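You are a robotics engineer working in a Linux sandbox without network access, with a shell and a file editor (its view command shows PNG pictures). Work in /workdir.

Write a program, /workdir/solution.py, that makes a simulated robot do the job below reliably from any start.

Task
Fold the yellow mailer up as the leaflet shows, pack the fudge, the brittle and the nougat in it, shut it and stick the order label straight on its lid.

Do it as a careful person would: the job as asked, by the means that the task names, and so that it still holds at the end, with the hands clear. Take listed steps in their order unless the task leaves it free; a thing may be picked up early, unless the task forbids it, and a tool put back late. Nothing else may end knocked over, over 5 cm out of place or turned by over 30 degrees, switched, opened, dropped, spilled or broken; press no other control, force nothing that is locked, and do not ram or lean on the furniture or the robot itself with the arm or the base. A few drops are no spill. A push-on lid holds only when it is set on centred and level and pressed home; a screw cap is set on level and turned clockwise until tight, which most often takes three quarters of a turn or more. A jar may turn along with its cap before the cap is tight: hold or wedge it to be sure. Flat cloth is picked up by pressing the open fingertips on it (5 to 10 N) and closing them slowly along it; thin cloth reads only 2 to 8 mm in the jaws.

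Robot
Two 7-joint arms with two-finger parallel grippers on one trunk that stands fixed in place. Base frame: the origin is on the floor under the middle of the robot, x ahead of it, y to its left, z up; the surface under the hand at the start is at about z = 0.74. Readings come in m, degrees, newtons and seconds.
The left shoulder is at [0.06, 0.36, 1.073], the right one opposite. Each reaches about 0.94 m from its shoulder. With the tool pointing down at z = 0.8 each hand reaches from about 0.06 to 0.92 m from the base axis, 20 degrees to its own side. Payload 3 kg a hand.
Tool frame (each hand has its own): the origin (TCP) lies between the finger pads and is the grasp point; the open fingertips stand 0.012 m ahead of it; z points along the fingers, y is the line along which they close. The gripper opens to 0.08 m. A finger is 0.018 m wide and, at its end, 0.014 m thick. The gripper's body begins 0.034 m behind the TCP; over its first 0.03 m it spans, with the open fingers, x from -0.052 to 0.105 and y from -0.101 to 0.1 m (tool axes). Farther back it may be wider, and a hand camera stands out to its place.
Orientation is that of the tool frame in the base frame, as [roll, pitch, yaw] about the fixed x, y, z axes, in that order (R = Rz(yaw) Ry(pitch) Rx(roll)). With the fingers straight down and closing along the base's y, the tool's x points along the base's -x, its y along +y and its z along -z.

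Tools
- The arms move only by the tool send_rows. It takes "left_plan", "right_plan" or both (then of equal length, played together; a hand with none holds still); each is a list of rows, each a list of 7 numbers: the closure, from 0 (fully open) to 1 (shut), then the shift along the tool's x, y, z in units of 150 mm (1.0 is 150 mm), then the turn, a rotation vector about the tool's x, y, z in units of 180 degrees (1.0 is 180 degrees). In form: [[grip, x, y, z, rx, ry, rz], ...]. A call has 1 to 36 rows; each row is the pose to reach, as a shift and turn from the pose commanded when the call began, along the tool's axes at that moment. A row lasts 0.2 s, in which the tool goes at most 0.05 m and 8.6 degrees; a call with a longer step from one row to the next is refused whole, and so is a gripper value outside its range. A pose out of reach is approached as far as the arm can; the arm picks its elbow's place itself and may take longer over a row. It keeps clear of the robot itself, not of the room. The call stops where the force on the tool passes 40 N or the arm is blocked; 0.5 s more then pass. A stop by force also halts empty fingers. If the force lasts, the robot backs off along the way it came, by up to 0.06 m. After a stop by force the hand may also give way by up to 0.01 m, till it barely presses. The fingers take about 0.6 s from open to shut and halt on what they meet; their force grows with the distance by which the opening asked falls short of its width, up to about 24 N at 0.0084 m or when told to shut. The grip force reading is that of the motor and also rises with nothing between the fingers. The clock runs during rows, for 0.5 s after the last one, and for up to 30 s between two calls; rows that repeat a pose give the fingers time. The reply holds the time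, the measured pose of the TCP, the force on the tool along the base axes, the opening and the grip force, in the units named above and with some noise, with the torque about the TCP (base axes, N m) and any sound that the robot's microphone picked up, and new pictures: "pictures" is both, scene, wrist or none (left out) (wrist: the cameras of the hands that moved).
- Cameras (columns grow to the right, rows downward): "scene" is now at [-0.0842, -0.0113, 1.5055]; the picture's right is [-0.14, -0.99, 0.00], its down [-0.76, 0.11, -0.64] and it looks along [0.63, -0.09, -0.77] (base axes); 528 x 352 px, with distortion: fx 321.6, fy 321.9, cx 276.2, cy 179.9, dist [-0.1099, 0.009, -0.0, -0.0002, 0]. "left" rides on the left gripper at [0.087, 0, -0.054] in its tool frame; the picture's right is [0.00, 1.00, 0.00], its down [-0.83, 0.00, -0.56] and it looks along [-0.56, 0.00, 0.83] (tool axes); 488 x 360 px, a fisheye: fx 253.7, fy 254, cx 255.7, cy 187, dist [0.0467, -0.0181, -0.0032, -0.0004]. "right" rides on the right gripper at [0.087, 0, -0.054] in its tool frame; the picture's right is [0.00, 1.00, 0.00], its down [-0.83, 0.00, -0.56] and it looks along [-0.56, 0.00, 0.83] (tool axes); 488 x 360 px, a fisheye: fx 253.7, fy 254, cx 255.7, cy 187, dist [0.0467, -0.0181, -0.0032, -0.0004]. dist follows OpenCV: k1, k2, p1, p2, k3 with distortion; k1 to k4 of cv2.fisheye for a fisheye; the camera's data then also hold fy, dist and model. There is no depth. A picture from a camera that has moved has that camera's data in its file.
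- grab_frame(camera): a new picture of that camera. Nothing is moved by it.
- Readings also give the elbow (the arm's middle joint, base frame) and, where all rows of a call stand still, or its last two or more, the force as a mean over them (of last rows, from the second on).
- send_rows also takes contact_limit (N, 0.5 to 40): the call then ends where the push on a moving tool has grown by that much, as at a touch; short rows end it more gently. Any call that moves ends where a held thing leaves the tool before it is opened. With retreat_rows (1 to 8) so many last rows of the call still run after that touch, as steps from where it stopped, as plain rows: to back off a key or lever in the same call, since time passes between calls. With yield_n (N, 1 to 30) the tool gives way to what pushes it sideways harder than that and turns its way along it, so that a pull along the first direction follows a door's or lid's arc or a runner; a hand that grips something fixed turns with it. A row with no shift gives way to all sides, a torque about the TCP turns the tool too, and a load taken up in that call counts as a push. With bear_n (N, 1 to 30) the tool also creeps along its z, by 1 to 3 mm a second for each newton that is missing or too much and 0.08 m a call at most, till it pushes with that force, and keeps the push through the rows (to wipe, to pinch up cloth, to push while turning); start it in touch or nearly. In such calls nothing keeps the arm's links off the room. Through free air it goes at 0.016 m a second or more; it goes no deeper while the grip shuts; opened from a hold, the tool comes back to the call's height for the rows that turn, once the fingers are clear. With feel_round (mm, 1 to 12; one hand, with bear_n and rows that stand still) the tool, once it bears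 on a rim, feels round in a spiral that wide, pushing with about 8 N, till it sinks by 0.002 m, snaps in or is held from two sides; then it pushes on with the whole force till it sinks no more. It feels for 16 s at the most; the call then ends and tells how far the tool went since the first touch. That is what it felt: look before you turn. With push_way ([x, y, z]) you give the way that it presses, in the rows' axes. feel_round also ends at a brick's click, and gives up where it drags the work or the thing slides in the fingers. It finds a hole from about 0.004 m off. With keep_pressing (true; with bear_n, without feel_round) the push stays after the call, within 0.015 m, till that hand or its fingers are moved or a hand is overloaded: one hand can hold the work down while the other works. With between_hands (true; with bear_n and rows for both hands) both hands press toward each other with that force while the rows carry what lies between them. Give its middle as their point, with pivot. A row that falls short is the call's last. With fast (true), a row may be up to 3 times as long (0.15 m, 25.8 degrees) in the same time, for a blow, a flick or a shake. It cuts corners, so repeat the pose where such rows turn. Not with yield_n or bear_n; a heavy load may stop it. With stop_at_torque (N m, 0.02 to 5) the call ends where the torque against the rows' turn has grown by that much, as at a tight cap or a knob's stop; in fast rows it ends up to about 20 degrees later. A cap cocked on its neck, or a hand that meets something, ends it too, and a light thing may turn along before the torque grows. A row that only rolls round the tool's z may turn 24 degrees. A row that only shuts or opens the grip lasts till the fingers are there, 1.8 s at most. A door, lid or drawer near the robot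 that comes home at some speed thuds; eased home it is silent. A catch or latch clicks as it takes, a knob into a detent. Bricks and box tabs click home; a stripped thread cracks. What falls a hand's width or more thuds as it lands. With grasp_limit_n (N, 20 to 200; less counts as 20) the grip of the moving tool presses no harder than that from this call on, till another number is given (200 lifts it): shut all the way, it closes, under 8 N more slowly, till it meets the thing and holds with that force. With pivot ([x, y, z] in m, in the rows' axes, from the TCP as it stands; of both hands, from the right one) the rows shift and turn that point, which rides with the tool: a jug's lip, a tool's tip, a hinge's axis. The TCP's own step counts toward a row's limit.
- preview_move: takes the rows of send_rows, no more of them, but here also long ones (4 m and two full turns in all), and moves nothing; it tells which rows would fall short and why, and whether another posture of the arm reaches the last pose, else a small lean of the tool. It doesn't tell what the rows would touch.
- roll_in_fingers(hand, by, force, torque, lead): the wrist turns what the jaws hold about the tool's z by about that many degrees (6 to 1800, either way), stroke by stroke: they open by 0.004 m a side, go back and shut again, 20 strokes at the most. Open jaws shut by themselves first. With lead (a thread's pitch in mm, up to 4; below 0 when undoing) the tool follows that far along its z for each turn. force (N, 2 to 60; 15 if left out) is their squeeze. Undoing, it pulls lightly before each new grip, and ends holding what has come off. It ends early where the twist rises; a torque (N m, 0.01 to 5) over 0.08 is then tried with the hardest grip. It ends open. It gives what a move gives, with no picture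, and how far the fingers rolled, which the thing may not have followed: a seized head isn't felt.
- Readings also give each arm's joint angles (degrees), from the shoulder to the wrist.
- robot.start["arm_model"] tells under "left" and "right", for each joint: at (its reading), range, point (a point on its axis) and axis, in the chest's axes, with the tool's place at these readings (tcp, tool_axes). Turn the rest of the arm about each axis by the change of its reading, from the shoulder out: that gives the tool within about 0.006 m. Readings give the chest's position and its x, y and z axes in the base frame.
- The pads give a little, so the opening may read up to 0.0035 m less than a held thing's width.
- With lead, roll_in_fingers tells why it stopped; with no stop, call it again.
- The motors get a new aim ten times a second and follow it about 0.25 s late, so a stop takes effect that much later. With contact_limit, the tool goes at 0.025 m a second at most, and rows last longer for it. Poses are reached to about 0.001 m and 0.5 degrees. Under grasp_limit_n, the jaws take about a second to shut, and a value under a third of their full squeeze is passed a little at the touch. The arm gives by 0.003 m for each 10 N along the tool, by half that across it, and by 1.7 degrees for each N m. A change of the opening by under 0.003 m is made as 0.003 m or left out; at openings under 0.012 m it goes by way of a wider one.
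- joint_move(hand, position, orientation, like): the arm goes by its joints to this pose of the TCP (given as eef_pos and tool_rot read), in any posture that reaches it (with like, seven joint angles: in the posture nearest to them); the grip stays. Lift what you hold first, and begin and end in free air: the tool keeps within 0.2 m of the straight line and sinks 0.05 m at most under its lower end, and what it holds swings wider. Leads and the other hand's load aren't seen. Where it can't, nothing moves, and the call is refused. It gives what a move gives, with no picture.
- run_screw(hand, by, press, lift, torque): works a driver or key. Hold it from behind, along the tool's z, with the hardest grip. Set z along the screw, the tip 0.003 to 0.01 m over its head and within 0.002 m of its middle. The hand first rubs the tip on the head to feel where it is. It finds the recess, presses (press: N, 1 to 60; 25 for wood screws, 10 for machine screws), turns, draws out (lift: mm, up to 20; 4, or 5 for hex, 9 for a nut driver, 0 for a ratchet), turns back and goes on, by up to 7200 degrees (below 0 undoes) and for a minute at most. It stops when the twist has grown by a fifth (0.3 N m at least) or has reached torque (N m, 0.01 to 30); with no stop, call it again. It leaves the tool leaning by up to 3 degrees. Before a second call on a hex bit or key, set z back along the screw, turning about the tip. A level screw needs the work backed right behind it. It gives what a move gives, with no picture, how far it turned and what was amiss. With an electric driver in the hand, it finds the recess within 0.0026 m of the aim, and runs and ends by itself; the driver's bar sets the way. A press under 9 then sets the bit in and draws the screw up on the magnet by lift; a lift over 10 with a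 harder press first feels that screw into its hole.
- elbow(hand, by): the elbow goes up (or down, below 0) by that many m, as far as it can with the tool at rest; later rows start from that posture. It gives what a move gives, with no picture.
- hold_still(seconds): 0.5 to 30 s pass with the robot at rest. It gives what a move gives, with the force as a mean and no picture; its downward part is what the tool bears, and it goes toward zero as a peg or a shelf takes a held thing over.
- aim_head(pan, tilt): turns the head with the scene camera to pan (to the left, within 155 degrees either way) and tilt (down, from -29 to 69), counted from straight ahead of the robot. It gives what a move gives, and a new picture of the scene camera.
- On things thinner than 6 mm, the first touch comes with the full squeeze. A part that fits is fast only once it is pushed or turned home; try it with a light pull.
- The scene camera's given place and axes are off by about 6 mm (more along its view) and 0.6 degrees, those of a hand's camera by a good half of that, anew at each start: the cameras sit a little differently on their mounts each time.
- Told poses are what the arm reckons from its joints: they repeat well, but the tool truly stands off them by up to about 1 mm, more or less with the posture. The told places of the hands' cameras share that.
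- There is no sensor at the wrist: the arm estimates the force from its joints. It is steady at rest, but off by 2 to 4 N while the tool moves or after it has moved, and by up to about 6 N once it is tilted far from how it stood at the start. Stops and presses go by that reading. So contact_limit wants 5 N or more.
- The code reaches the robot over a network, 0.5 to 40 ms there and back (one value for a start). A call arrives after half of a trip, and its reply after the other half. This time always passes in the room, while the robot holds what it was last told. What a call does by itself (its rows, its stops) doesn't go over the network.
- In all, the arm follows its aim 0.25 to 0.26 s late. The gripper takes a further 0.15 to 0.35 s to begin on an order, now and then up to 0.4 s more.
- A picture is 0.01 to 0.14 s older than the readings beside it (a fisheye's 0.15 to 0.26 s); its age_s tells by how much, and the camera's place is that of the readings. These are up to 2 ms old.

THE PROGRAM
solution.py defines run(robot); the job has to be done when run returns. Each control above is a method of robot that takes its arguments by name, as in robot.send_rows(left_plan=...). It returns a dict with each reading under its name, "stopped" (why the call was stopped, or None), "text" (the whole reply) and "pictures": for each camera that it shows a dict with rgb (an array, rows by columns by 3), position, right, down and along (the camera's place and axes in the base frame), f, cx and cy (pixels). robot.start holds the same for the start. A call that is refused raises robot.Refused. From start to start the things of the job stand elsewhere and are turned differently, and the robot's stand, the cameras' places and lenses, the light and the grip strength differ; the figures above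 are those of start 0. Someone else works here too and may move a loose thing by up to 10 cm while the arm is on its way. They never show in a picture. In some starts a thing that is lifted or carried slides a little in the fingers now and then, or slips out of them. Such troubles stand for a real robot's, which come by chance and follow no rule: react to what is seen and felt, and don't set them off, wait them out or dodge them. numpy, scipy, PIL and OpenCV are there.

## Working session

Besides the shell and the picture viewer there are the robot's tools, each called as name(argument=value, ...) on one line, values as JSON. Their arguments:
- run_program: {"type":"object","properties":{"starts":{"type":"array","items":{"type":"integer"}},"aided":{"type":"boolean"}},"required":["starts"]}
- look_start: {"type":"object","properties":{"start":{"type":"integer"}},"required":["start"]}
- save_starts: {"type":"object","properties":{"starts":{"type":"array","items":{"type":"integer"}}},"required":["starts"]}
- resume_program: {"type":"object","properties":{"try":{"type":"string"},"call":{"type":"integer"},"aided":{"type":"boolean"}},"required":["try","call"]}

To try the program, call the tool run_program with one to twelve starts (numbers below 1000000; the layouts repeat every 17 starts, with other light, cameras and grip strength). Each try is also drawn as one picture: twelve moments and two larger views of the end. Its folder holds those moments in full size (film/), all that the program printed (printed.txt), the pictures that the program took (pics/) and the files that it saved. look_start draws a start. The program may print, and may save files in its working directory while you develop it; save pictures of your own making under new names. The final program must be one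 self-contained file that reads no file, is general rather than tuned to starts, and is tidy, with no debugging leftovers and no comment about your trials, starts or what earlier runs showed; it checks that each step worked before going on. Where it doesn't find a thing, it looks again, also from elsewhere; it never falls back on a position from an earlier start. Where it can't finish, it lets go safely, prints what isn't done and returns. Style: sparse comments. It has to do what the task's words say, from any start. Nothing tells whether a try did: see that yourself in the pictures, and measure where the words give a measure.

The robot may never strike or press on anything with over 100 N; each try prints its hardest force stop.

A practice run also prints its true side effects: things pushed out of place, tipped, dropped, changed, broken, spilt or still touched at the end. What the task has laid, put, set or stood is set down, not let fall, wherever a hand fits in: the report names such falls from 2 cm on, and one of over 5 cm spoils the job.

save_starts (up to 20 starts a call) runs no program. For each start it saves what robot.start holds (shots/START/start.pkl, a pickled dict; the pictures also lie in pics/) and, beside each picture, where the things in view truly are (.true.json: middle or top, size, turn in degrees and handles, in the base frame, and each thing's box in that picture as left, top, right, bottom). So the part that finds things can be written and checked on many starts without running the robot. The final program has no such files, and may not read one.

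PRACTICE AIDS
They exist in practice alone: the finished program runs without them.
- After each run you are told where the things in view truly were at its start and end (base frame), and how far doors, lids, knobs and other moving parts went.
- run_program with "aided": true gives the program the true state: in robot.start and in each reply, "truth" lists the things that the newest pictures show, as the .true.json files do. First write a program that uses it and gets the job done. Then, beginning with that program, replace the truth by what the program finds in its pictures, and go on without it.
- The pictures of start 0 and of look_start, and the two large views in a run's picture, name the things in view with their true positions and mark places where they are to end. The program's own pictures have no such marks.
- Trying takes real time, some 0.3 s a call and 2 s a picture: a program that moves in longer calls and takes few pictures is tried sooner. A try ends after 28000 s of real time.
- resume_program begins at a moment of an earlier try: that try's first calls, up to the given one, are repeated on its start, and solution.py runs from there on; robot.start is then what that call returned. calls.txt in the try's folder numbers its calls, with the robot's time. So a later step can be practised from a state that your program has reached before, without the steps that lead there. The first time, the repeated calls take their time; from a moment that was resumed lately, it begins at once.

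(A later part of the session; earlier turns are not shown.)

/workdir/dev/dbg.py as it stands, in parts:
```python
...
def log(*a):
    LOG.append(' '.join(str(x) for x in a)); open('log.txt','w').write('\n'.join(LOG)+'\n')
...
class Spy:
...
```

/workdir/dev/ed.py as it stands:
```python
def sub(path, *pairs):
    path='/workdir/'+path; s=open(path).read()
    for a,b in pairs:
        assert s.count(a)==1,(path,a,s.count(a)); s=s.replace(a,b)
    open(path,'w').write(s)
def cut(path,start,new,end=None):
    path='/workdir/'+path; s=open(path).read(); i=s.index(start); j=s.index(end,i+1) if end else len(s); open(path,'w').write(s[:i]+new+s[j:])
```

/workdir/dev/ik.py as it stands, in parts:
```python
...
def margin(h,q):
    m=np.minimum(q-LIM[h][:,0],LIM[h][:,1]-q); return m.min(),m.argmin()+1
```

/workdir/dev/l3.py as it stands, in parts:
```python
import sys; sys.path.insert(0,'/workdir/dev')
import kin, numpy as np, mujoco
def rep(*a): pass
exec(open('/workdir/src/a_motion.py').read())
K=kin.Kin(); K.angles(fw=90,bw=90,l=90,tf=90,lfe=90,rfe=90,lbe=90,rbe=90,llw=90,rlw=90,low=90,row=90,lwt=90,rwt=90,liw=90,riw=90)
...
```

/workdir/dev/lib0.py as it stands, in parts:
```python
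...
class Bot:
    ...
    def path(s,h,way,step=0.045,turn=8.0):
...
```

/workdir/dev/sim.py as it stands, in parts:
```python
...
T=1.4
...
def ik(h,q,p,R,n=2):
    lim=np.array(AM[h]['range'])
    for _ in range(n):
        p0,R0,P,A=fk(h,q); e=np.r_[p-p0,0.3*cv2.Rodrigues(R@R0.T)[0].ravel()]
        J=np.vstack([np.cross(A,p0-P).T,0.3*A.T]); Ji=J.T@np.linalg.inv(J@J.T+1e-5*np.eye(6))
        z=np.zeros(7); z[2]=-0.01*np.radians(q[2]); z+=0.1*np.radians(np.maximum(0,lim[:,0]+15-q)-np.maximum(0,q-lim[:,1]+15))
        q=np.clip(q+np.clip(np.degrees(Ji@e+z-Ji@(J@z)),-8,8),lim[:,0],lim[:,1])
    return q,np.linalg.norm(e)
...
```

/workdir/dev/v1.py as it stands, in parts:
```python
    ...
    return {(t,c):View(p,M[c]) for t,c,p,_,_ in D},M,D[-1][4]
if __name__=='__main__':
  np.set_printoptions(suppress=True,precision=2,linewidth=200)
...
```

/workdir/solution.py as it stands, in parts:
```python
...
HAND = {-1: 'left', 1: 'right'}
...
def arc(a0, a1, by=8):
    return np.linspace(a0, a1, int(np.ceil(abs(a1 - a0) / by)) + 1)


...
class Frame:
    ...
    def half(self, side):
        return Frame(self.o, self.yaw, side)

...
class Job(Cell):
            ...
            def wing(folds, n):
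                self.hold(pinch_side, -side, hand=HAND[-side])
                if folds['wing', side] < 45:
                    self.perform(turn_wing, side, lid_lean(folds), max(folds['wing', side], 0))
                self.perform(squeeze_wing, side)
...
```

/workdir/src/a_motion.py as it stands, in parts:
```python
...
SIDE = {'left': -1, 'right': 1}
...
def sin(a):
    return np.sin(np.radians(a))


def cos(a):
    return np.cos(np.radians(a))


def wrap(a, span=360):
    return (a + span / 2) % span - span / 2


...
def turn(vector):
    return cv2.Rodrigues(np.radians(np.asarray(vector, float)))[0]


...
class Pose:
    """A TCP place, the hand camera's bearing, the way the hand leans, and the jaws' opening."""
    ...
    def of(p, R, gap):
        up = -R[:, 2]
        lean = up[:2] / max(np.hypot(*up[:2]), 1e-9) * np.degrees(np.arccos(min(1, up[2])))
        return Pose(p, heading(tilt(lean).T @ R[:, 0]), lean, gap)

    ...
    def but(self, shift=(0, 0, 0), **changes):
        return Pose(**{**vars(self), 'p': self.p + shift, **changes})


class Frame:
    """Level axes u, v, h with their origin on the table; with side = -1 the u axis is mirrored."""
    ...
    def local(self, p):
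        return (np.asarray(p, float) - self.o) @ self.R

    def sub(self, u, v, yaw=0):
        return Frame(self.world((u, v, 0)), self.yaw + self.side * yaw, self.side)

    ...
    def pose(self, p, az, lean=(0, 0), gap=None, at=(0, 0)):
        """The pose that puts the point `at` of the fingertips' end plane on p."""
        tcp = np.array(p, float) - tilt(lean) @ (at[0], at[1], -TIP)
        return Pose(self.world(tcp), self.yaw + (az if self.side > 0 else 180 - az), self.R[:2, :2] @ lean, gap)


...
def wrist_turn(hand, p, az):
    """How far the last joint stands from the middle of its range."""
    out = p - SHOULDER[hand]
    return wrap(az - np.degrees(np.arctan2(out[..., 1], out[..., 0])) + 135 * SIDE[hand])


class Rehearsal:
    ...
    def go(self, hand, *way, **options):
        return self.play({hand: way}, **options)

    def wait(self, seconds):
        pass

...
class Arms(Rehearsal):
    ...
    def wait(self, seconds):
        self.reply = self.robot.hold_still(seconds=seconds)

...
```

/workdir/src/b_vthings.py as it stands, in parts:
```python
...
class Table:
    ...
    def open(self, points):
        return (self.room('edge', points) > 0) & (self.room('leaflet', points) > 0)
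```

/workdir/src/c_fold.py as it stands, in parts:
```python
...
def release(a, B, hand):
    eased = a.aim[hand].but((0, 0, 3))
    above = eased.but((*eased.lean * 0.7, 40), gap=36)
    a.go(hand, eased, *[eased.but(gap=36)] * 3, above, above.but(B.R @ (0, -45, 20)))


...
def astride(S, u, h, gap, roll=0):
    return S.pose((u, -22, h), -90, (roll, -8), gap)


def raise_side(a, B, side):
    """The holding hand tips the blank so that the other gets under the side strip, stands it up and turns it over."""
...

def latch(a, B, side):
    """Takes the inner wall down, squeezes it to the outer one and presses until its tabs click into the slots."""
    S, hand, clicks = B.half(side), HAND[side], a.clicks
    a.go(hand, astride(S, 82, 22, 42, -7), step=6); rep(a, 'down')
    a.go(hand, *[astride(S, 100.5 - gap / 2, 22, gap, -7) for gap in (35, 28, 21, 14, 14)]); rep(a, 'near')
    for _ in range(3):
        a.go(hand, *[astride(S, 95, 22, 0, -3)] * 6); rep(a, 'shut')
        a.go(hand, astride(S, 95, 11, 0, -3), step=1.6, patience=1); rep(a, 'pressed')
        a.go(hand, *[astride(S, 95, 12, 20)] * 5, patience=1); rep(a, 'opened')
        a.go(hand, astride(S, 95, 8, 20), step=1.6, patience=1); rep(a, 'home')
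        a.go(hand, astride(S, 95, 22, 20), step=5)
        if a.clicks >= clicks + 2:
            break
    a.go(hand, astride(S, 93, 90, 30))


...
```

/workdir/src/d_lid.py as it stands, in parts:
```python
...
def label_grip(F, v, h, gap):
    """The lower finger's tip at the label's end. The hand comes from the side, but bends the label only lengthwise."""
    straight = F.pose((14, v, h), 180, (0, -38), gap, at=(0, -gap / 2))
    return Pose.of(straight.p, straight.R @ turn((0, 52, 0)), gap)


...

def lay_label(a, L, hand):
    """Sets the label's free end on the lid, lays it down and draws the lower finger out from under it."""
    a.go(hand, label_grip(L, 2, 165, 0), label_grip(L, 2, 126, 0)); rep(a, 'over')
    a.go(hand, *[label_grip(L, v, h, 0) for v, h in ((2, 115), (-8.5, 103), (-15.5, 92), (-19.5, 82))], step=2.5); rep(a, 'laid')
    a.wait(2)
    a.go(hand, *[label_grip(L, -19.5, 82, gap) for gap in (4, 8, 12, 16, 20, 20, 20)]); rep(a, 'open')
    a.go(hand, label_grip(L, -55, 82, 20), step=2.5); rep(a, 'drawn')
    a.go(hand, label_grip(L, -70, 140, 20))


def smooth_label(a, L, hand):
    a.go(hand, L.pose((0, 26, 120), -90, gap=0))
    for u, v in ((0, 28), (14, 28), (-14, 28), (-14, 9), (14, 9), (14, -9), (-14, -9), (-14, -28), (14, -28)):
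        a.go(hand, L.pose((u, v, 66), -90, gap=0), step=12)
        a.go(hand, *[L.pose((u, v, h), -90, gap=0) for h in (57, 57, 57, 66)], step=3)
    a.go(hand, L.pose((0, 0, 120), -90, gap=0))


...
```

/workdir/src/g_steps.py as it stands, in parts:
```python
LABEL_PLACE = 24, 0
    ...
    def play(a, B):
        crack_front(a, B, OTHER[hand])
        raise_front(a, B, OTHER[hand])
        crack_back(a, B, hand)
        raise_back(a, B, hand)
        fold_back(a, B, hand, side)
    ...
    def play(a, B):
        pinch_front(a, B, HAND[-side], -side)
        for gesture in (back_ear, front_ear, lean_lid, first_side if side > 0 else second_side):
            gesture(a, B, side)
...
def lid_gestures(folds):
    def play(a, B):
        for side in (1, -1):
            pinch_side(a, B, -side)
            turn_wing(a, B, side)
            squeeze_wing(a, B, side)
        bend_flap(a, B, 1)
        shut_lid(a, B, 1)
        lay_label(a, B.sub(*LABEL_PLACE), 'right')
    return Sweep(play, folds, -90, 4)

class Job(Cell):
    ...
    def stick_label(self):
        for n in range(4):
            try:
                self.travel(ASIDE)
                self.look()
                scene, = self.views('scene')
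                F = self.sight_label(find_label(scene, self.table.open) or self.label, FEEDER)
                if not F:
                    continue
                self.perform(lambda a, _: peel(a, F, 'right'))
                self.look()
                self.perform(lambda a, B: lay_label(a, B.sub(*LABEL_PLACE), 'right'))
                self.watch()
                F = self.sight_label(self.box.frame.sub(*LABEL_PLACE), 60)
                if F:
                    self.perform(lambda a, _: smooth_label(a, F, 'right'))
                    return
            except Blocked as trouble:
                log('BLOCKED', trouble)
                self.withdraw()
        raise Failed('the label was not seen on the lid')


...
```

```bash
cd /workdir/dev; grep -n "mesh name\|vertex" sim.py | cut -c1-300; cat > l4.py <<'E'
import sys; sys.path.insert(0,'/workdir/dev')
import numpy as np, ik
def rep(*a): pass
exec(open('/workdir/src/a_motion.py').read())
def cub(c,s,n=8):
    g=np.stack(np.meshgrid(*[np.linspace(-k,k,int(2*k/n)+2) for k in s],indexing='ij'),-1).reshape(-1,3); return g[(abs(g)>=np.array(s)-1e-6).any(1)]+c
body=cub((0,0,-71),(31,100,37)); body[:,0]*=np.interp(-body[:,2],(34,60,108),(15/31,.9,1))
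cyl=np.array([(48*cos(t),48*sin(t),-z) for t in range(0,360,15) for z in range(110,260,12)])
SH=np.vstack([body,cub((-36,0,-72),(16,18,27)),cub((86,0,-55),(19,21,20)),cub((50,0,-80),(25,10,10)),cyl])
def fing(g): return np.vstack([cub((0,s*(g/2+y),z),sz,5) for s in(1,-1) for y,z,sz in((7,3,(8.75,7,9.25)),(13,-14,(10,7,8)),(18.5,-28,(11,7.5,7)))])
L=Frame((540,0,740),-90).sub(24,0)
def pts(P,S): return L.local(S@P.R.T+P.p)
def boxd(p):
    d=np.linalg.norm(np.maximum(abs(p-(-24,0,0))-(99.7,60.5,62.5),0),axis=1); return min(d.min(),p[:,2].min())
def grip(F,v,h,gap,lean=38,sw=52,u=14):
    q=F.pose((u,v,h),180,(0,-lean),gap,at=(0,-gap/2)); return Pose.of(q.p,q.R@turn((0,sw,0)),gap)
def reach(h,P):
    q=np.array([10,10,0,125,0,60,-60.]); P0=Pose((540,-230*SIDE[h],1005),-90*SIDE[h]); 
    for t in np.linspace(0,1,25):
        az=P0.az+t*(wrist_turn(h,P.p,P.az)-wrist_turn(h,P0.p,P0.az)); az+=t*wrap(P.az-(P0.az+wrist_turn(h,P.p,P.az)-wrist_turn(h,P0.p,P0.az)))
        Q=Pose(P0.p+t*(P.p-P0.p),az,t*P.lean); q,e=ik.ik(h,q,Q.p/1000,Q.R,8)
    return round(e,1),q.round().astype(int).tolist(),ik.margin(h,q)[1],round(ik.margin(h,q)[0])
if __name__=='__main__':
 for lean,(v,h) in ((38,(-19.5,82)),(48,(-23,80)),(55,(-25,80)),(62,(-26,80))):
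  R=grip(L,v,h,14,lean); T=KDTree(pts(R,np.vstack([SH,fing(14)]))); out=[]
  print(lean,'right-box %.0f tips %.0f'%(boxd(pts(R,SH)),boxd(pts(R,fing(14)))),reach('right',R))
  for az in range(-180,180,15):
   for lu in range(-40,11,10):
    for lv in range(-10,51,10):
      P=L.pose((-8,26,62.5),az,(lu,lv),0); P=P.but((0,0,62.5-pts(P,fing(0))[:,2].min()))
      if abs(wrist_turn('left',P.p-200*P.R[:,2],P.az))>140: continue
      p=pts(P,SH); b=boxd(p)
      if b>10: out.append((round(T.query(p)[0].min()),round(b),az,lu,lv,P))
  for o in sorted(out,key=lambda o:-o[0])[:5]: print('   ',o[:5],reach('left',o[5]))
E
python l4.py
```

```text
28:def prism(name,pts): return f'<mesh name="{name}" vertex="{V([[x,y,z] for x,y in pts for z in (-T,T)])}"/>'
77:    <asset>{''.join(prism(n,D[n][3]) for n in D)}<mesh name="body" vertex="{V(hull)}"/></asset>
38 right-box 12 tips 9 (np.float64(0.0), [24, 23, 5, 134, 133, 42, -27], np.int64(5), 31)
    (46, 17, 120, -30, 40) (np.float64(0.0), [18, 50, 8, 85, 37, 77, -145], np.int64(2), 49)
    (42, 13, 105, -20, 50) (np.float64(0.0), [19, 60, 8, 67, 30, 93, -148], np.int64(2), 39)
    (42, 13, 120, -20, 50) (np.float64(0.0), [20, 60, 8, 67, 30, 94, -134], np.int64(2), 39)
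    (40, 13, 135, -20, 50) (np.float64(0.0), [20, 60, 7, 67, 31, 94, -119], np.int64(2), 39)
    (39, 15, 120, -30, 30) (np.float64(0.0), [19, 44, 8, 95, 39, 64, -149], np.int64(2), 55)
48 right-box 5 tips 6 (np.float64(0.0), [24, 24, 5, 136, 142, 48, -43], np.int64(5), 22)
    (57, 13, 105, -20, 50) (np.float64(0.0), [19, 60, 8, 67, 30, 93, -148], np.int64(2), 39)
    (57, 17, 120, -30, 40) (np.float64(0.0), [18, 50, 8, 85, 37, 77, -145], np.int64(2), 49)
    (54, 13, 135, -20, 50) (np.float64(0.0), [20, 60, 7, 67, 31, 94, -119], np.int64(2), 39)
    (53, 13, 120, -20, 50) (np.float64(0.0), [20, 60, 8, 67, 30, 94, -134], np.int64(2), 39)
    (50, 15, 120, -30, 30) (np.float64(0.0), [19, 44, 8, 95, 39, 64, -149], np.int64(2), 55)
55 right-box 4 tips 5 (np.float64(0.0), [24, 24, 5, 138, 146, 53, -53], np.int64(5), 18)
    (65, 13, 105, -20, 50) (np.float64(0.0), [19, 60, 8, 67, 30, 93, -148], np.int64(2), 39)
    (64, 13, 135, -20, 50) (np.float64(0.0), [20, 60, 7, 67, 31, 94, -119], np.int64(2), 39)
    (63, 17, 120, -30, 40) (np.float64(0.0), [18, 50, 8, 85, 37, 77, -145], np.int64(2), 49)
    (62, 13, 120, -20, 50) (np.float64(0.0), [20, 60, 8, 67, 30, 94, -134], np.int64(2), 39)
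    (59, 12, 90, -10, 50) (np.float64(0.0), [21, 64, 9, 59, 22, 99, -157], np.int64(2), 35)
62 right-box 0 tips 2 (np.float64(0.0), [24, 25, 5, 140, 150, 59, -61], np.int64(5), 14)
    (70, 13, 120, -20, 50) (np.float64(0.0), [20, 60, 8, 67, 30, 94, -134], np.int64(2), 39)
    (69, 13, 105, -20, 50) (np.float64(0.0), [19, 60, 8, 67, 30, 93, -148], np.int64(2), 39)
    (69, 13, 135, -20, 50) (np.float64(0.0), [20, 60, 7, 67, 31, 94, -119], np.int64(2), 39)
    (66, 17, 120, -30, 40) (np.float64(0.0), [18, 50, 8, 85, 37, 77, -145], np.int64(2), 49)
    (65, 12, 90, -10, 50) (np.float64(0.0), [21, 64, 9, 59, 22, 99, -157], np.int64(2), 35)
```

```bash
cd /workdir; python - <<'E'
exec(open('dev/ed.py').read())
cut('src/d_lid.py','def lay_label(a, L, hand):','''def lay_label(a, L):
    """Lays the label's free end on the lid, where the left hand presses it on while the right one gets free of the glue."""
    def finger(h):
        return L.pose((-6, 26, h), 122, (-30, 33), 0)
    a.play({'right': [label_grip(L, 2, 165, 0)], 'left': [finger(150).but(L.R @ (-150, 30, 0))]})
    a.go('right', label_grip(L, 2, 126, 0)); rep(a, 'over')
    a.go('right', *[label_grip(L, v, h, 0) for v, h in ((2, 115), (-8.5, 103), (-15.5, 92), (-19.5, 82))], step=2.5); rep(a, 'laid')
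    a.go('left', finger(100).but(L.R @ (-50, 20, 0)), finger(80)); rep(a, 'above')
    a.go('left', *[finger(65)] * 4, step=2); rep(a, 'pressed')
    a.go('right', *[label_grip(L, -19.5, 82, gap) for gap in (4, 8, 12, 16, 20, 20, 20)]); rep(a, 'open')
    a.go('right', label_grip(L, -55, 82, 20), step=2); rep(a, 'drawn')
    a.go('right', label_grip(L, -70, 140, 20))
    a.go('left', finger(80), step=4)
    a.go('left', finger(150).but(L.R @ (-150, 30, 0)))


''','def smooth_label')
sub('src/g_steps.py',("lay_label(a, B.sub(*LABEL_PLACE), 'right')\n    return","lay_label(a, B.sub(*LABEL_PLACE))\n    return"),("lay_label(a, B.sub(*LABEL_PLACE), 'right'))","lay_label(a, B.sub(*LABEL_PLACE)))"))
E
cat > dev/y1.py <<'E'
_rep=rep
def rep(a,tag):
    if isinstance(a,Arms) and tag in('over','laid','above','pressed','open','drawn','end'):
        a.wait(0.5); r=a.robot.grab_frame(camera='left'); a.robot.grab_frame(camera='right'); t=KNOWN.get('order label')
        _rep(a,tag); log('   label',{k:v for k,v in t.items() if k not in('box','name')} if t else None)
    else: _rep(a,tag)
def run(robot):
    robot=Spy(robot); a=Arms(robot); a.aim['right'].gap=0
    B=Frame((534,19,740),-89); L=B.sub(*LABEL_PLACE)
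    a.go('left',Pose((540,300,1005),90,gap=0),step=90,swing=20,fast=True)
    for by in (0.3,):
        r=robot.elbow(hand='left',by=by); a.reply=r; rep(a,'== elbow'); log(r['text'][:300])
    lay_label(a,L)
    a.play({'left':[Pose((540,250,1005),90,gap=80)],'right':[a.aim['right'].but((0,0,60))]})
    a.go('right',L.pose((0,-20,115),-90,gap=80)); rep(a,'end')
    t=KNOWN['order label']; log(B.local(1000*np.array(t['centre'])))
E
./mk dev/y1.py
```

```text
(no output)
```

resume_program(try="059_start14", call=645, aided=true)

```text
start 14: the program ran to its end; ended at 1004 s after 35 calls; force stops 6, the hardest at 40 N; side effects: none; picture: runs/060_start14/film.png
truly, at the start (base frame, m): yellow mailer middle [0.534, 0.005, 0.741], turned -74.0 degrees; fudge middle [0.683, 0.345, 0.748], turned 5.0 degrees; yellow mailer inside top [0.538, 0.006, 0.743], turned -74.0 degrees; brittle middle [0.585, 0.244, 0.748], turned -4.0 degrees; nougat middle [0.494, 0.308, 0.748], turned -106.0 degrees; order label middle [0.578, -0.385, 0.815], turned -61.0 degrees; yellow mailer right front ear middle [0.483, -0.136, 0.741], turned to -0.0 degrees (shut 90.0, open 0.0); yellow mailer right outer wall middle [0.569, -0.118, 0.741], turned to -0.0 degrees (shut 90.0, open 0.0); yellow mailer right wall top middle [0.578, -0.15, 0.741], turned to 0.0 degrees (shut 90.0, open 0.0); yellow mailer right inner wall middle [0.587, -0.181, 0.741], turned to 0.0 degrees (shut 90.0, open 0.0); yellow mailer left inner wall middle [0.481, 0.191, 0.741], turned to 0.0 degrees (shut 90.0, open 0.0); yellow mailer left back ear middle [0.585, 0.145, 0.741], turned to 0.0 degrees (shut 90.0, open 0.0); yellow mailer left wall top middle [0.49, 0.159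, 0.741], turned to 0.0 degrees (shut 90.0, open 0.0); yellow mailer front wall middle [0.449, -0.019, 0.741], turned to 0.0 degrees (shut 90.0, open 0.0); yellow mailer right back ear middle [0.651, -0.088, 0.741], turned to 0.0 degrees (shut 90.0, open 0.0); yellow mailer left lid wing middle [0.674, 0.158, 0.741], turned to 0.0 degrees (shut 90.0, open 0.0)
truly, at the end (base frame, m): order label middle [0.533, -0.005, 0.8], turned -89.0 degrees; yellow mailer lid middle [0.534, 0.018, 0.798], turned to 91.2 degrees (shut 90.0, open 0.0); yellow mailer right wall top middle [0.536, -0.077, 0.8], turned to 92.9 degrees (shut 90.0, open 0.0); yellow mailer tuck flap middle [0.478, 0.017, 0.77], turned to 88.3 degrees (shut 90.0, open 0.0); yellow mailer front wall middle [0.475, 0.017, 0.771], turned to 89.3 degrees (shut 90.0, open 0.0); yellow mailer right lid wing middle [0.536, -0.068, 0.776], turned to 91.2 degrees (shut 90.0, open 0.0); yellow mailer right inner wall middle [0.536, -0.073, 0.771], turned to 86.4 degrees (shut 90.0, open 0.0); yellow mailer right outer wall middle [0.536, -0.08, 0.771], turned to 89.5 degrees (shut 90.0, open 0.0); yellow mailer back wall middle [0.592, 0.019, 0.771], turned to 91.1 degrees (shut 90.0, open 0.0); yellow mailer left wall top middle [0.532, 0.113, 0.801], turned to 89.9 degrees (shut 90.0, open 0.0); yellow mailer left lid wing middle [0.533, 0.105, 0.776], turned to 91.1 degrees (shut 90.0, open 0.0); yellow mailer left inner wall middle [0.532, 0.11, 0.772], turned to 89.4 degrees (shut 90.0, open 0.0); yellow mailer left outer wall middle [0.532, 0.117, 0.771], turned to 89.5 degrees (shut 90.0, open 0.0); label feeder middle [0.615, -0.364, 0.777], turned -61.0 degrees; leaflet middle [0.891, 0.438, 0.873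], turned -91.0 degrees
truly, parts that move: yellow mailer right front ear turns from 90 (shut) to 0 (open) degrees: -0 at the start, -55.6 to 146.5 on the way, 89.5 at the end; yellow mailer right outer wall turns from 90 (shut) to 0 (open) degrees: -0 at the start, -0 to 90.5 on the way, 89.5 at the end; yellow mailer right wall top turns from 90 (shut) to 0 (open) degrees: 0 at the start, 0 to 94.3 on the way, 92.9 at the end; yellow mailer right inner wall turns from 90 (shut) to 0 (open) degrees: 0 at the start, 0 to 109.8 on the way, 86.4 at the end; yellow mailer left inner wall turns from 90 (shut) to 0 (open) degrees: 0 at the start, 0 to 108.4 on the way, 89.4 at the end; yellow mailer left back ear turns from 90 (shut) to 0 (open) degrees: 0 at the start, -49 to 128.8 on the way, 89.5 at the end; yellow mailer left wall top turns from 90 (shut) to 0 (open) degrees: 0 at the start, -0.2 to 98.4 on the way, 89.9 at the end; yellow mailer front wall turns from 90 (shut) to 0 (open) degrees: 0 at the start, 0 to 154 on the way, 89.3 at the end
```

```bash
cd /workdir; P=1 W=250 ./lg 14 | sed -E 's/ rwt=93//; s/ riw=86//'; ls runs/060_start14/pics/*.png | sed 's/.*\///' | tail -16 | tr '\n' ' '; python - <<'E'
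import glob
from PIL import Image
F=sorted(glob.glob('runs/060_start14/pics/*.png'))[-14:]; F=[F[i] for i in (3,5,6,7,9,10,11,13,12)]
I=[Image.open(f).convert('RGB') for f in F]; o=Image.new('RGB',(488*3,360*3))
for k,i in enumerate(I): o.paste(i,(k%3*488,k//3*360))
o.save('v/a.png')
E
```

```text
/workdir/runs/060_start14
== elbow 966.2 <534,19 y-89 t0>  R[37,-7.3,174] F[0.9,-0.7,1.0] g0.4 l[37,-7,-30,136,-5,50,-79] r[68,17,-37,135,127,44,-8] left hand: row 1
time_s: 966.2
left_eef_pos: [0.5399, 0.2999, 1.0047]
left_tool_rot: [179.9, -0.2, 90.1]
left_contact_force: [-1.5, -0.5, -1.2]
left_ft_torque: [-0.02, -0.18, -0.02]
left_finger_gap: 0.0
left_grip_force: 20.9
left_joint angles: [37.0, -7.0, -29.5, 136.2, -4.8, 49.9, -79.2]
left_elbow: [0.1111, 0.3729
over 971.1 <534,19 y-89 t0>  L[-138,62,159] F[-0.4,-5.5,-2.2] g0.0 R[38,-5.8,136] F[-0.8,-1.1,1.5] g0.4
laid 977.4 <534,18 y-89 t0>  L[-138,62,159] F[-0.8,-5.1,-1.8] g0.0 R[37,-27,91] F[-0.7,1.4,2.2] g0.4
above 980.1 <534,18 y-89 t0>  L[11,32,89] F[0.1,-5.4,-0.6] g0.0 R[37,-27,91] F[0.4,1.8,1.8] g0.4
pressed 984.0 <534,18 y-89 t0>  L[12,33,77] F[-2.2,-2.9,4.5] g0.0 R[37,-27,91] F[0.5,2.4,1.7] g0.4
open 987.0 <534,18 y-89 t0>  L[12,33,77] F[-2.1,-2.9,4.3] g0.0 R[37,-20,98] F[0.0,0.8,1.0] g19.8
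drawn 992.3 <534,18 y-89 t0>  L[11,33,77] F[-2.1,-2.9,4.7] g0.0 R[37,-55,98] F[0.8,0.4,1.6] g19.8
end 1004.1 <534,18 y-89 t0>  R[23,-21,127] F[-0.2,-0.7,0.7] g79.8
[23.97889228 -1.41870545 60.        ]
702_right.png 708_left.png 709_right.png 712_left.png 713_right.png 716_left.png 717_right.png 720_left.png 721_right.png 724_left.png 725_right.png 728_left.png 729_right.png 737_left.png 738_right.png 
```

View /workdir/v/a.png

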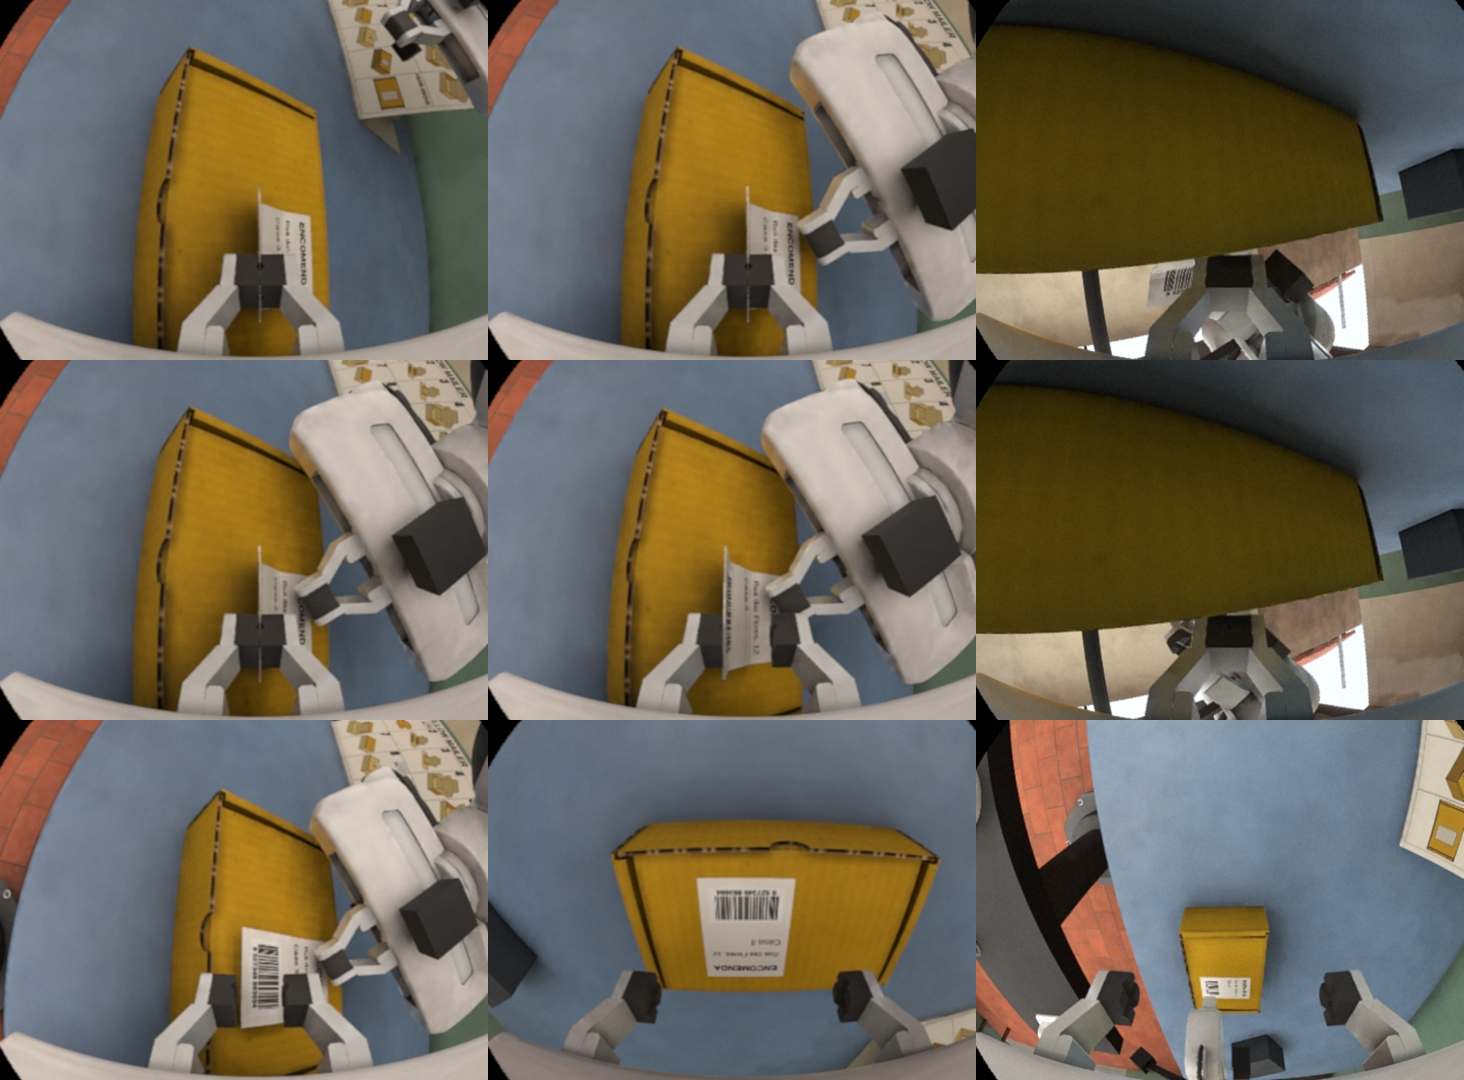

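```bash
cd /workdir; for s in 9 0 11 14; do grep -o "t=[0-9.]*,\? rt=[0-9]*" runs/059_start$s/log.txt | tail -1; stat -c %y runs/059_start$s/log.txt runs/059_start$s/solution.py; done; stat -c %y runs/060_start14/log.txt dev/y1.py; grep "look#2[01]" runs/059_start0/log.txt | cut -c1-60
python - <<'E'
exec(open('dev/ed.py').read())
sub('src/d_lid.py',("L.pose((-6, 26, h), 122","L.pose((-4, 21, h), 122"),("finger(65)","finger(64)"))
cut('src/c_fold.py','def latch(a, B, side):','''def regain_side(a, B, side, start):
    """Gets astride a side strip that is half folded, and stands it up again."""
    S, hand = B.half(side), HAND[side]

    def at(t, r):
        return astride(S, 98.3 - 20 * sin(t) + r * cos(t), 20 * cos(t) + r * sin(t), 56, min(90 - t, 28))
    a.go(hand, at(start, 45).but(S.R @ (35, 0, 75)), at(start, 45).but(S.R @ (10, 0, 20)))
    a.go(hand, *[at(t, 45) for t in arc(start, 90, 5)], astride(S, 81, 47, 44), step=6); rep(a, 'regained')


def latch(a, B, side):
    """Squeezes the inner wall to the outer one under the palm, which drives its tabs into the slots as the jaws open."""
    S, hand, clicks = B.half(side), HAND[side], a.clicks
    a.go(hand, astride(S, 82, 22, 42, -7), step=6); rep(a, 'down')
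    for h in (18.5, 17, 20, 18, 16):
        a.go(hand, *[astride(S, 100.5 - gap / 2, 22, gap, -7) for gap in (35, 28, 21, 14, 14) if gap < a.aim[hand].gap]); rep(a, 'near')
        a.go(hand, astride(S, 94, h, 14, -3), step=2); rep(a, 'palm')
        a.go(hand, *[astride(S, 95, h, 0, -3)] * 6); rep(a, 'shut')
        a.go(hand, astride(S, 95, 12, 0, -3), step=1.6, patience=1); rep(a, 'pressed')
        a.go(hand, *[astride(S, 95, 12, 20, -3)] * 5, patience=1); rep(a, 'opened')
        a.go(hand, astride(S, 95, 9, 20), step=1.6, patience=1); rep(a, 'home')
        a.go(hand, astride(S, 95, 22, 20), step=5)
        if a.clicks >= clicks + 2:
            break
    a.go(hand, astride(S, 93, 90, 30))


def stand_side(a, B, side, folds):
    if folds['top', side] + folds['inner', side] > 50:
        regain_side(a, B, side, np.clip(folds['outer', side], 35, 80))
    else:
        raise_side(a, B, side)


def first_side(a, B, side, folds):
    """While the first wall latches, the holding hand props the back wall upright by the far wing."""
    other = HAND[-side]

    def prop(v, out=0):
        return B.half(-side).pose((122 + out, v, 130), 0, (30, 0), 0, at=(0, -13.3))
    stand_side(a, B, side, folds)
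    release(a, B, other)
    a.go(other, prop(-60, 70), prop(115, 70), prop(115))
    a.go(other, *[prop(46 - 70 * sin(folds['lid']))] * 2, step=8); rep(a, 'poked')
    latch(a, B, side)
    a.go(other, prop(80), prop(80, 70), prop(-40, 70))


def second_side(a, B, side, folds):
    stand_side(a, B, side, folds)
    latch(a, B, side)
''',None) if False else None
E
cat dev/ed.py
```

```text
t=601.8 rt=2968
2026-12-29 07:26:29.235981216 +0000
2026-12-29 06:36:41.435232596 +0000
t=613.1 rt=2996
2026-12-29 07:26:57.637773846 +0000
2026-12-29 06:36:46.144783902 +0000
t=161.0 rt=551
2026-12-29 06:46:06.015389393 +0000
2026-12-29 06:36:45.697718194 +0000
t=1016.6 rt=5527
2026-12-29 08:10:58.647870775 +0000
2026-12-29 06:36:46.364053877 +0000
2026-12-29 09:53:46.760195581 +0000
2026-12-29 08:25:22.426558849 +0000
look#20 call 241 t=357.3 rt=1623 share=0.97 [-0.3,0.9,0.2] r
look#21 call 282 t=426.8 rt=2006 share=0.99 [0.1,0.8,-0.4] f
def sub(path, *pairs):
    path='/workdir/'+path; s=open(path).read()
    for a,b in pairs:
        assert s.count(a)==1,(path,a,s.count(a)); s=s.replace(a,b)
    open(path,'w').write(s)
def cut(path,start,new,end=None):
    path='/workdir/'+path; s=open(path).read(); i=s.index(start); j=s.index(end,i+1) if end else len(s); open(path,'w').write(s[:i]+new+s[j:])
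```

```bash
cd /workdir; sed -n 110,239p src/b_vision.py
```

```text
    def lit(self, faces, thickness):
        return np.vstack([p + np.sign((self.place - p[0]) @ face) * face * thickness / 2 for p, _, face in faces])

    def mask(self, faces):
        mask = np.zeros(self.blue.shape, np.uint8)
        ends = np.cumsum([len(face[0]) for face in faces])
        for outline in np.split(np.int32(self.project(self.lit(faces, CARD)) * 8), ends[:-1]):
            cv2.fillPoly(mask, [outline], 1, shift=3)
        return mask

    def match(self, faces):
        return float(((self.yellow - self.blue) * self.mask(faces)).sum())

    def edges(self, faces, thickness, reach, shade, inside, outside):
        """Which outline points show as an edge within reach pixels, where, the normals there, and how many should."""
        points, normals = self.lit(faces, thickness), np.vstack([face[1] for face in faces])
        planes = np.vstack([np.cross(n, face) for _, n, face in faces])
        at = self.project(points)
        along = self.project(points + planes) - at
        across = along[:, ::-1] * (1, -1) / (np.linalg.norm(along, axis=1, keepdims=True) + 1e-9)
        across *= np.sign(((self.project(points + normals) - at) * across).sum(1, keepdims=True))
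        bare = sample(np.float32(self.mask(faces)), at[:, None] + across[:, None] * [[2.5], [5]], 1).max(1) < 0.5
        steps = np.arange(-reach - 5, reach + 5.1, 0.5)
        lines = at[:, None] + across[:, None] * steps[:, None]
        profile, ins, outs = (sample(image, lines) for image in (shade, inside, outside))
        drop = profile[:, 8:-12] - profile[:, 12:-8]
        good = drop * (ins[:, 6:-14] > 0.5) * (np.maximum(outs[:, 15:-5], outs[:, 20:]) > 0.5)
        good *= 1 - 0.4 * abs(steps[10:-10]) / reach
        best = good.argmax(1)
        k = np.flatnonzero(bare & (good.max(1) > 12) & (best > 0) & (best < drop.shape[1] - 1))
        a, b, c = (drop[k, best[k] + i] for i in (-1, 0, 1))
        shift = steps[10 + best[k]] + np.clip(0.25 * (c - a) / np.maximum(2 * b - a - c, 1e-3), -0.5, 0.5)
        due = bare & (sample(np.maximum(inside, outside), lines[:, [len(steps) // 2 - 6, len(steps) // 2 + 6]]).min(1) > 0.5)
        return k, at[k] + across[k] * shift[:, None], across[k], due


def fit(views, faces, start, spread, thickness, images, reaches=(10, 6, 4, 3, 3)):
    """Fits the outline faces(x) to the edges in the views. Returns x, its errors and the share of edges that agree."""
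    x = np.array(start, float)
    for reach in reaches:
        now = faces(x)
        found = [view.edges(now, thickness, reach, *images(view)) for view in views]

        def misses(y):
            shape = faces(y)
            return [((view.project(view.lit(shape, thickness)[k]) - at) * across).sum(1) + view.mount[6]
                    for view, (k, at, across, _) in zip(views, found)]
        miss = np.concatenate(misses(x))
        J = np.array([(np.concatenate(misses(x + d)) - miss) / 0.01 for d in 0.01 * np.eye(len(x))]).T
        step, prior = np.zeros(len(x)), 1 / np.square(spread)
        for scale in np.geomspace(reach, reach / 5, 6):
            weights = 0.5 / (1 + np.square((miss + J @ step) / scale))
            H = J.T * weights @ J + np.diag(prior)
            step = -np.linalg.solve(H, J.T @ (weights * miss) + prior * (x - start))
        x += step
    near = sum((due[k] & (abs(m) < 1.5)).sum() for m, (k, _, _, due) in zip(misses(x), found))
    return x, np.sqrt(np.diag(np.linalg.inv(H))), near / max(sum(f[3].sum() for f in found), 40)


def card_images(view):
    return view.yellowness, view.yellow, view.blue


def slide(views, box, reach, swing):
    """The nearby place at which the mailer covers the most yellow and the least table."""
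    for step, by in ((15, 6), (5, 2), (2, 1)):
        faces = box.faces()
        points = np.vstack([np.vstack([0.9 * p[::3] + 0.1 * p.mean(0), 0.5 * (p[::8] + p.mean(0))]) for p, _, _ in faces])
        middle = points.mean(0) * (1, 1, 0)
        line = np.arange(-(reach // step), reach // step + 1) * step
        shifts = np.array([(x, y, 0) for x in line for y in line])
        angles = np.arange(-(swing // by), swing // by + 1) * by
        scores = np.array([sum(sample(view.yellow - view.blue, view.project(
            (points - middle) @ spin(a).T + middle + shifts[:, None])).sum(1) for view in views) for a in angles])
        i, j = np.unravel_index(np.argmax(scores - 0.01 * (abs(angles)[:, None] + abs(shifts).sum(1))), scores.shape)
        box = box.but(Frame(spin(angles[i]) @ (box.frame.o - middle) + middle + shifts[j], box.frame.yaw + angles[i]))
        reach, swing = step, by
    return box


def refine(views, box, loose):
    """The mailer fitted to the views with the creases in `loose` free, and the share of its edges that agree."""
    def shaped(x):
        return box.but(Frame((*x[:2], TABLE), x[2]), dict(zip(loose, x[3:])))
    start = [*box.frame.o[:2], box.frame.yaw, *(box.folds[name] for name in loose)]
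    x, _, share = fit(views, lambda x: shaped(x).faces(), start, [20, 20, 10, *loose.values()], CARD, card_images)
    return shaped(x), share


def calibrate(views, box):
    """Fits the flat mailer and all the cameras' mounts together."""
    mounts = list({id(view.mount): view.mount for view in views}.values())
    spread = [(4, 4, 4, 0.5, 0.5, 0.5, 0.3)] * len(mounts)

    def faces(x):
        for mount, values in zip(mounts, x[3:].reshape(-1, 7)):
            mount[:] = values
        return Mailer(Frame((*x[:2], TABLE), x[2])).faces()
    start = np.r_[box.frame.o[:2], box.frame.yaw, np.zeros(7 * len(mounts))]
    x, _, share = fit(views, faces, start, np.r_[30, 30, 10, np.ravel(spread)], CARD, card_images, (16, 10, 6, 4, 3, 3))
    return Mailer(Frame((*x[:2], TABLE), x[2])), share


def find_blank(view):
    x, y = np.arange(100, 1000, 5.), np.arange(-700, 700, 5.)
    blobs, count = ndimage.label(ndimage.binary_opening(view.plan(view.yellow, ROOM, x, y, CARD) > 0.5, iterations=2))
    sizes = np.bincount(blobs.ravel(), minlength=2)[1:] * 25
    if sizes.max() < 40000:
        return None
    i, j = np.mean(np.nonzero(blobs == sizes.argmax() + 1), 1)
    return slide([view], Mailer(Frame((x[0] + 5 * i, y[0] + 5 * j - 50, TABLE), 0)), 45, 180)


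def track(views, box, guesses):
    """Follows the mailer from its last known state, with a wider search if it is not found close by."""
    loose = {**dict.fromkeys(box.folds, 2), **{name: 15 for guess in guesses for name in guess[0]}}
    best = box, -1

    def choose(box):
        for guess in guesses:
            box = max((box.but(folds=folds) for folds in guess), key=lambda b: sum(view.match(b.faces()) for view in views))
        return box
    box = choose(box)
    for reach, swing in ((0, 0), (30, 6), (135, 42)):
        found = refine(views, choose(slide(views, box, reach, swing)) if reach else box, loose)
        best = max(best, found, key=lambda pair: pair[1])
        if best[1] > 0.8:
            break
    return best
```

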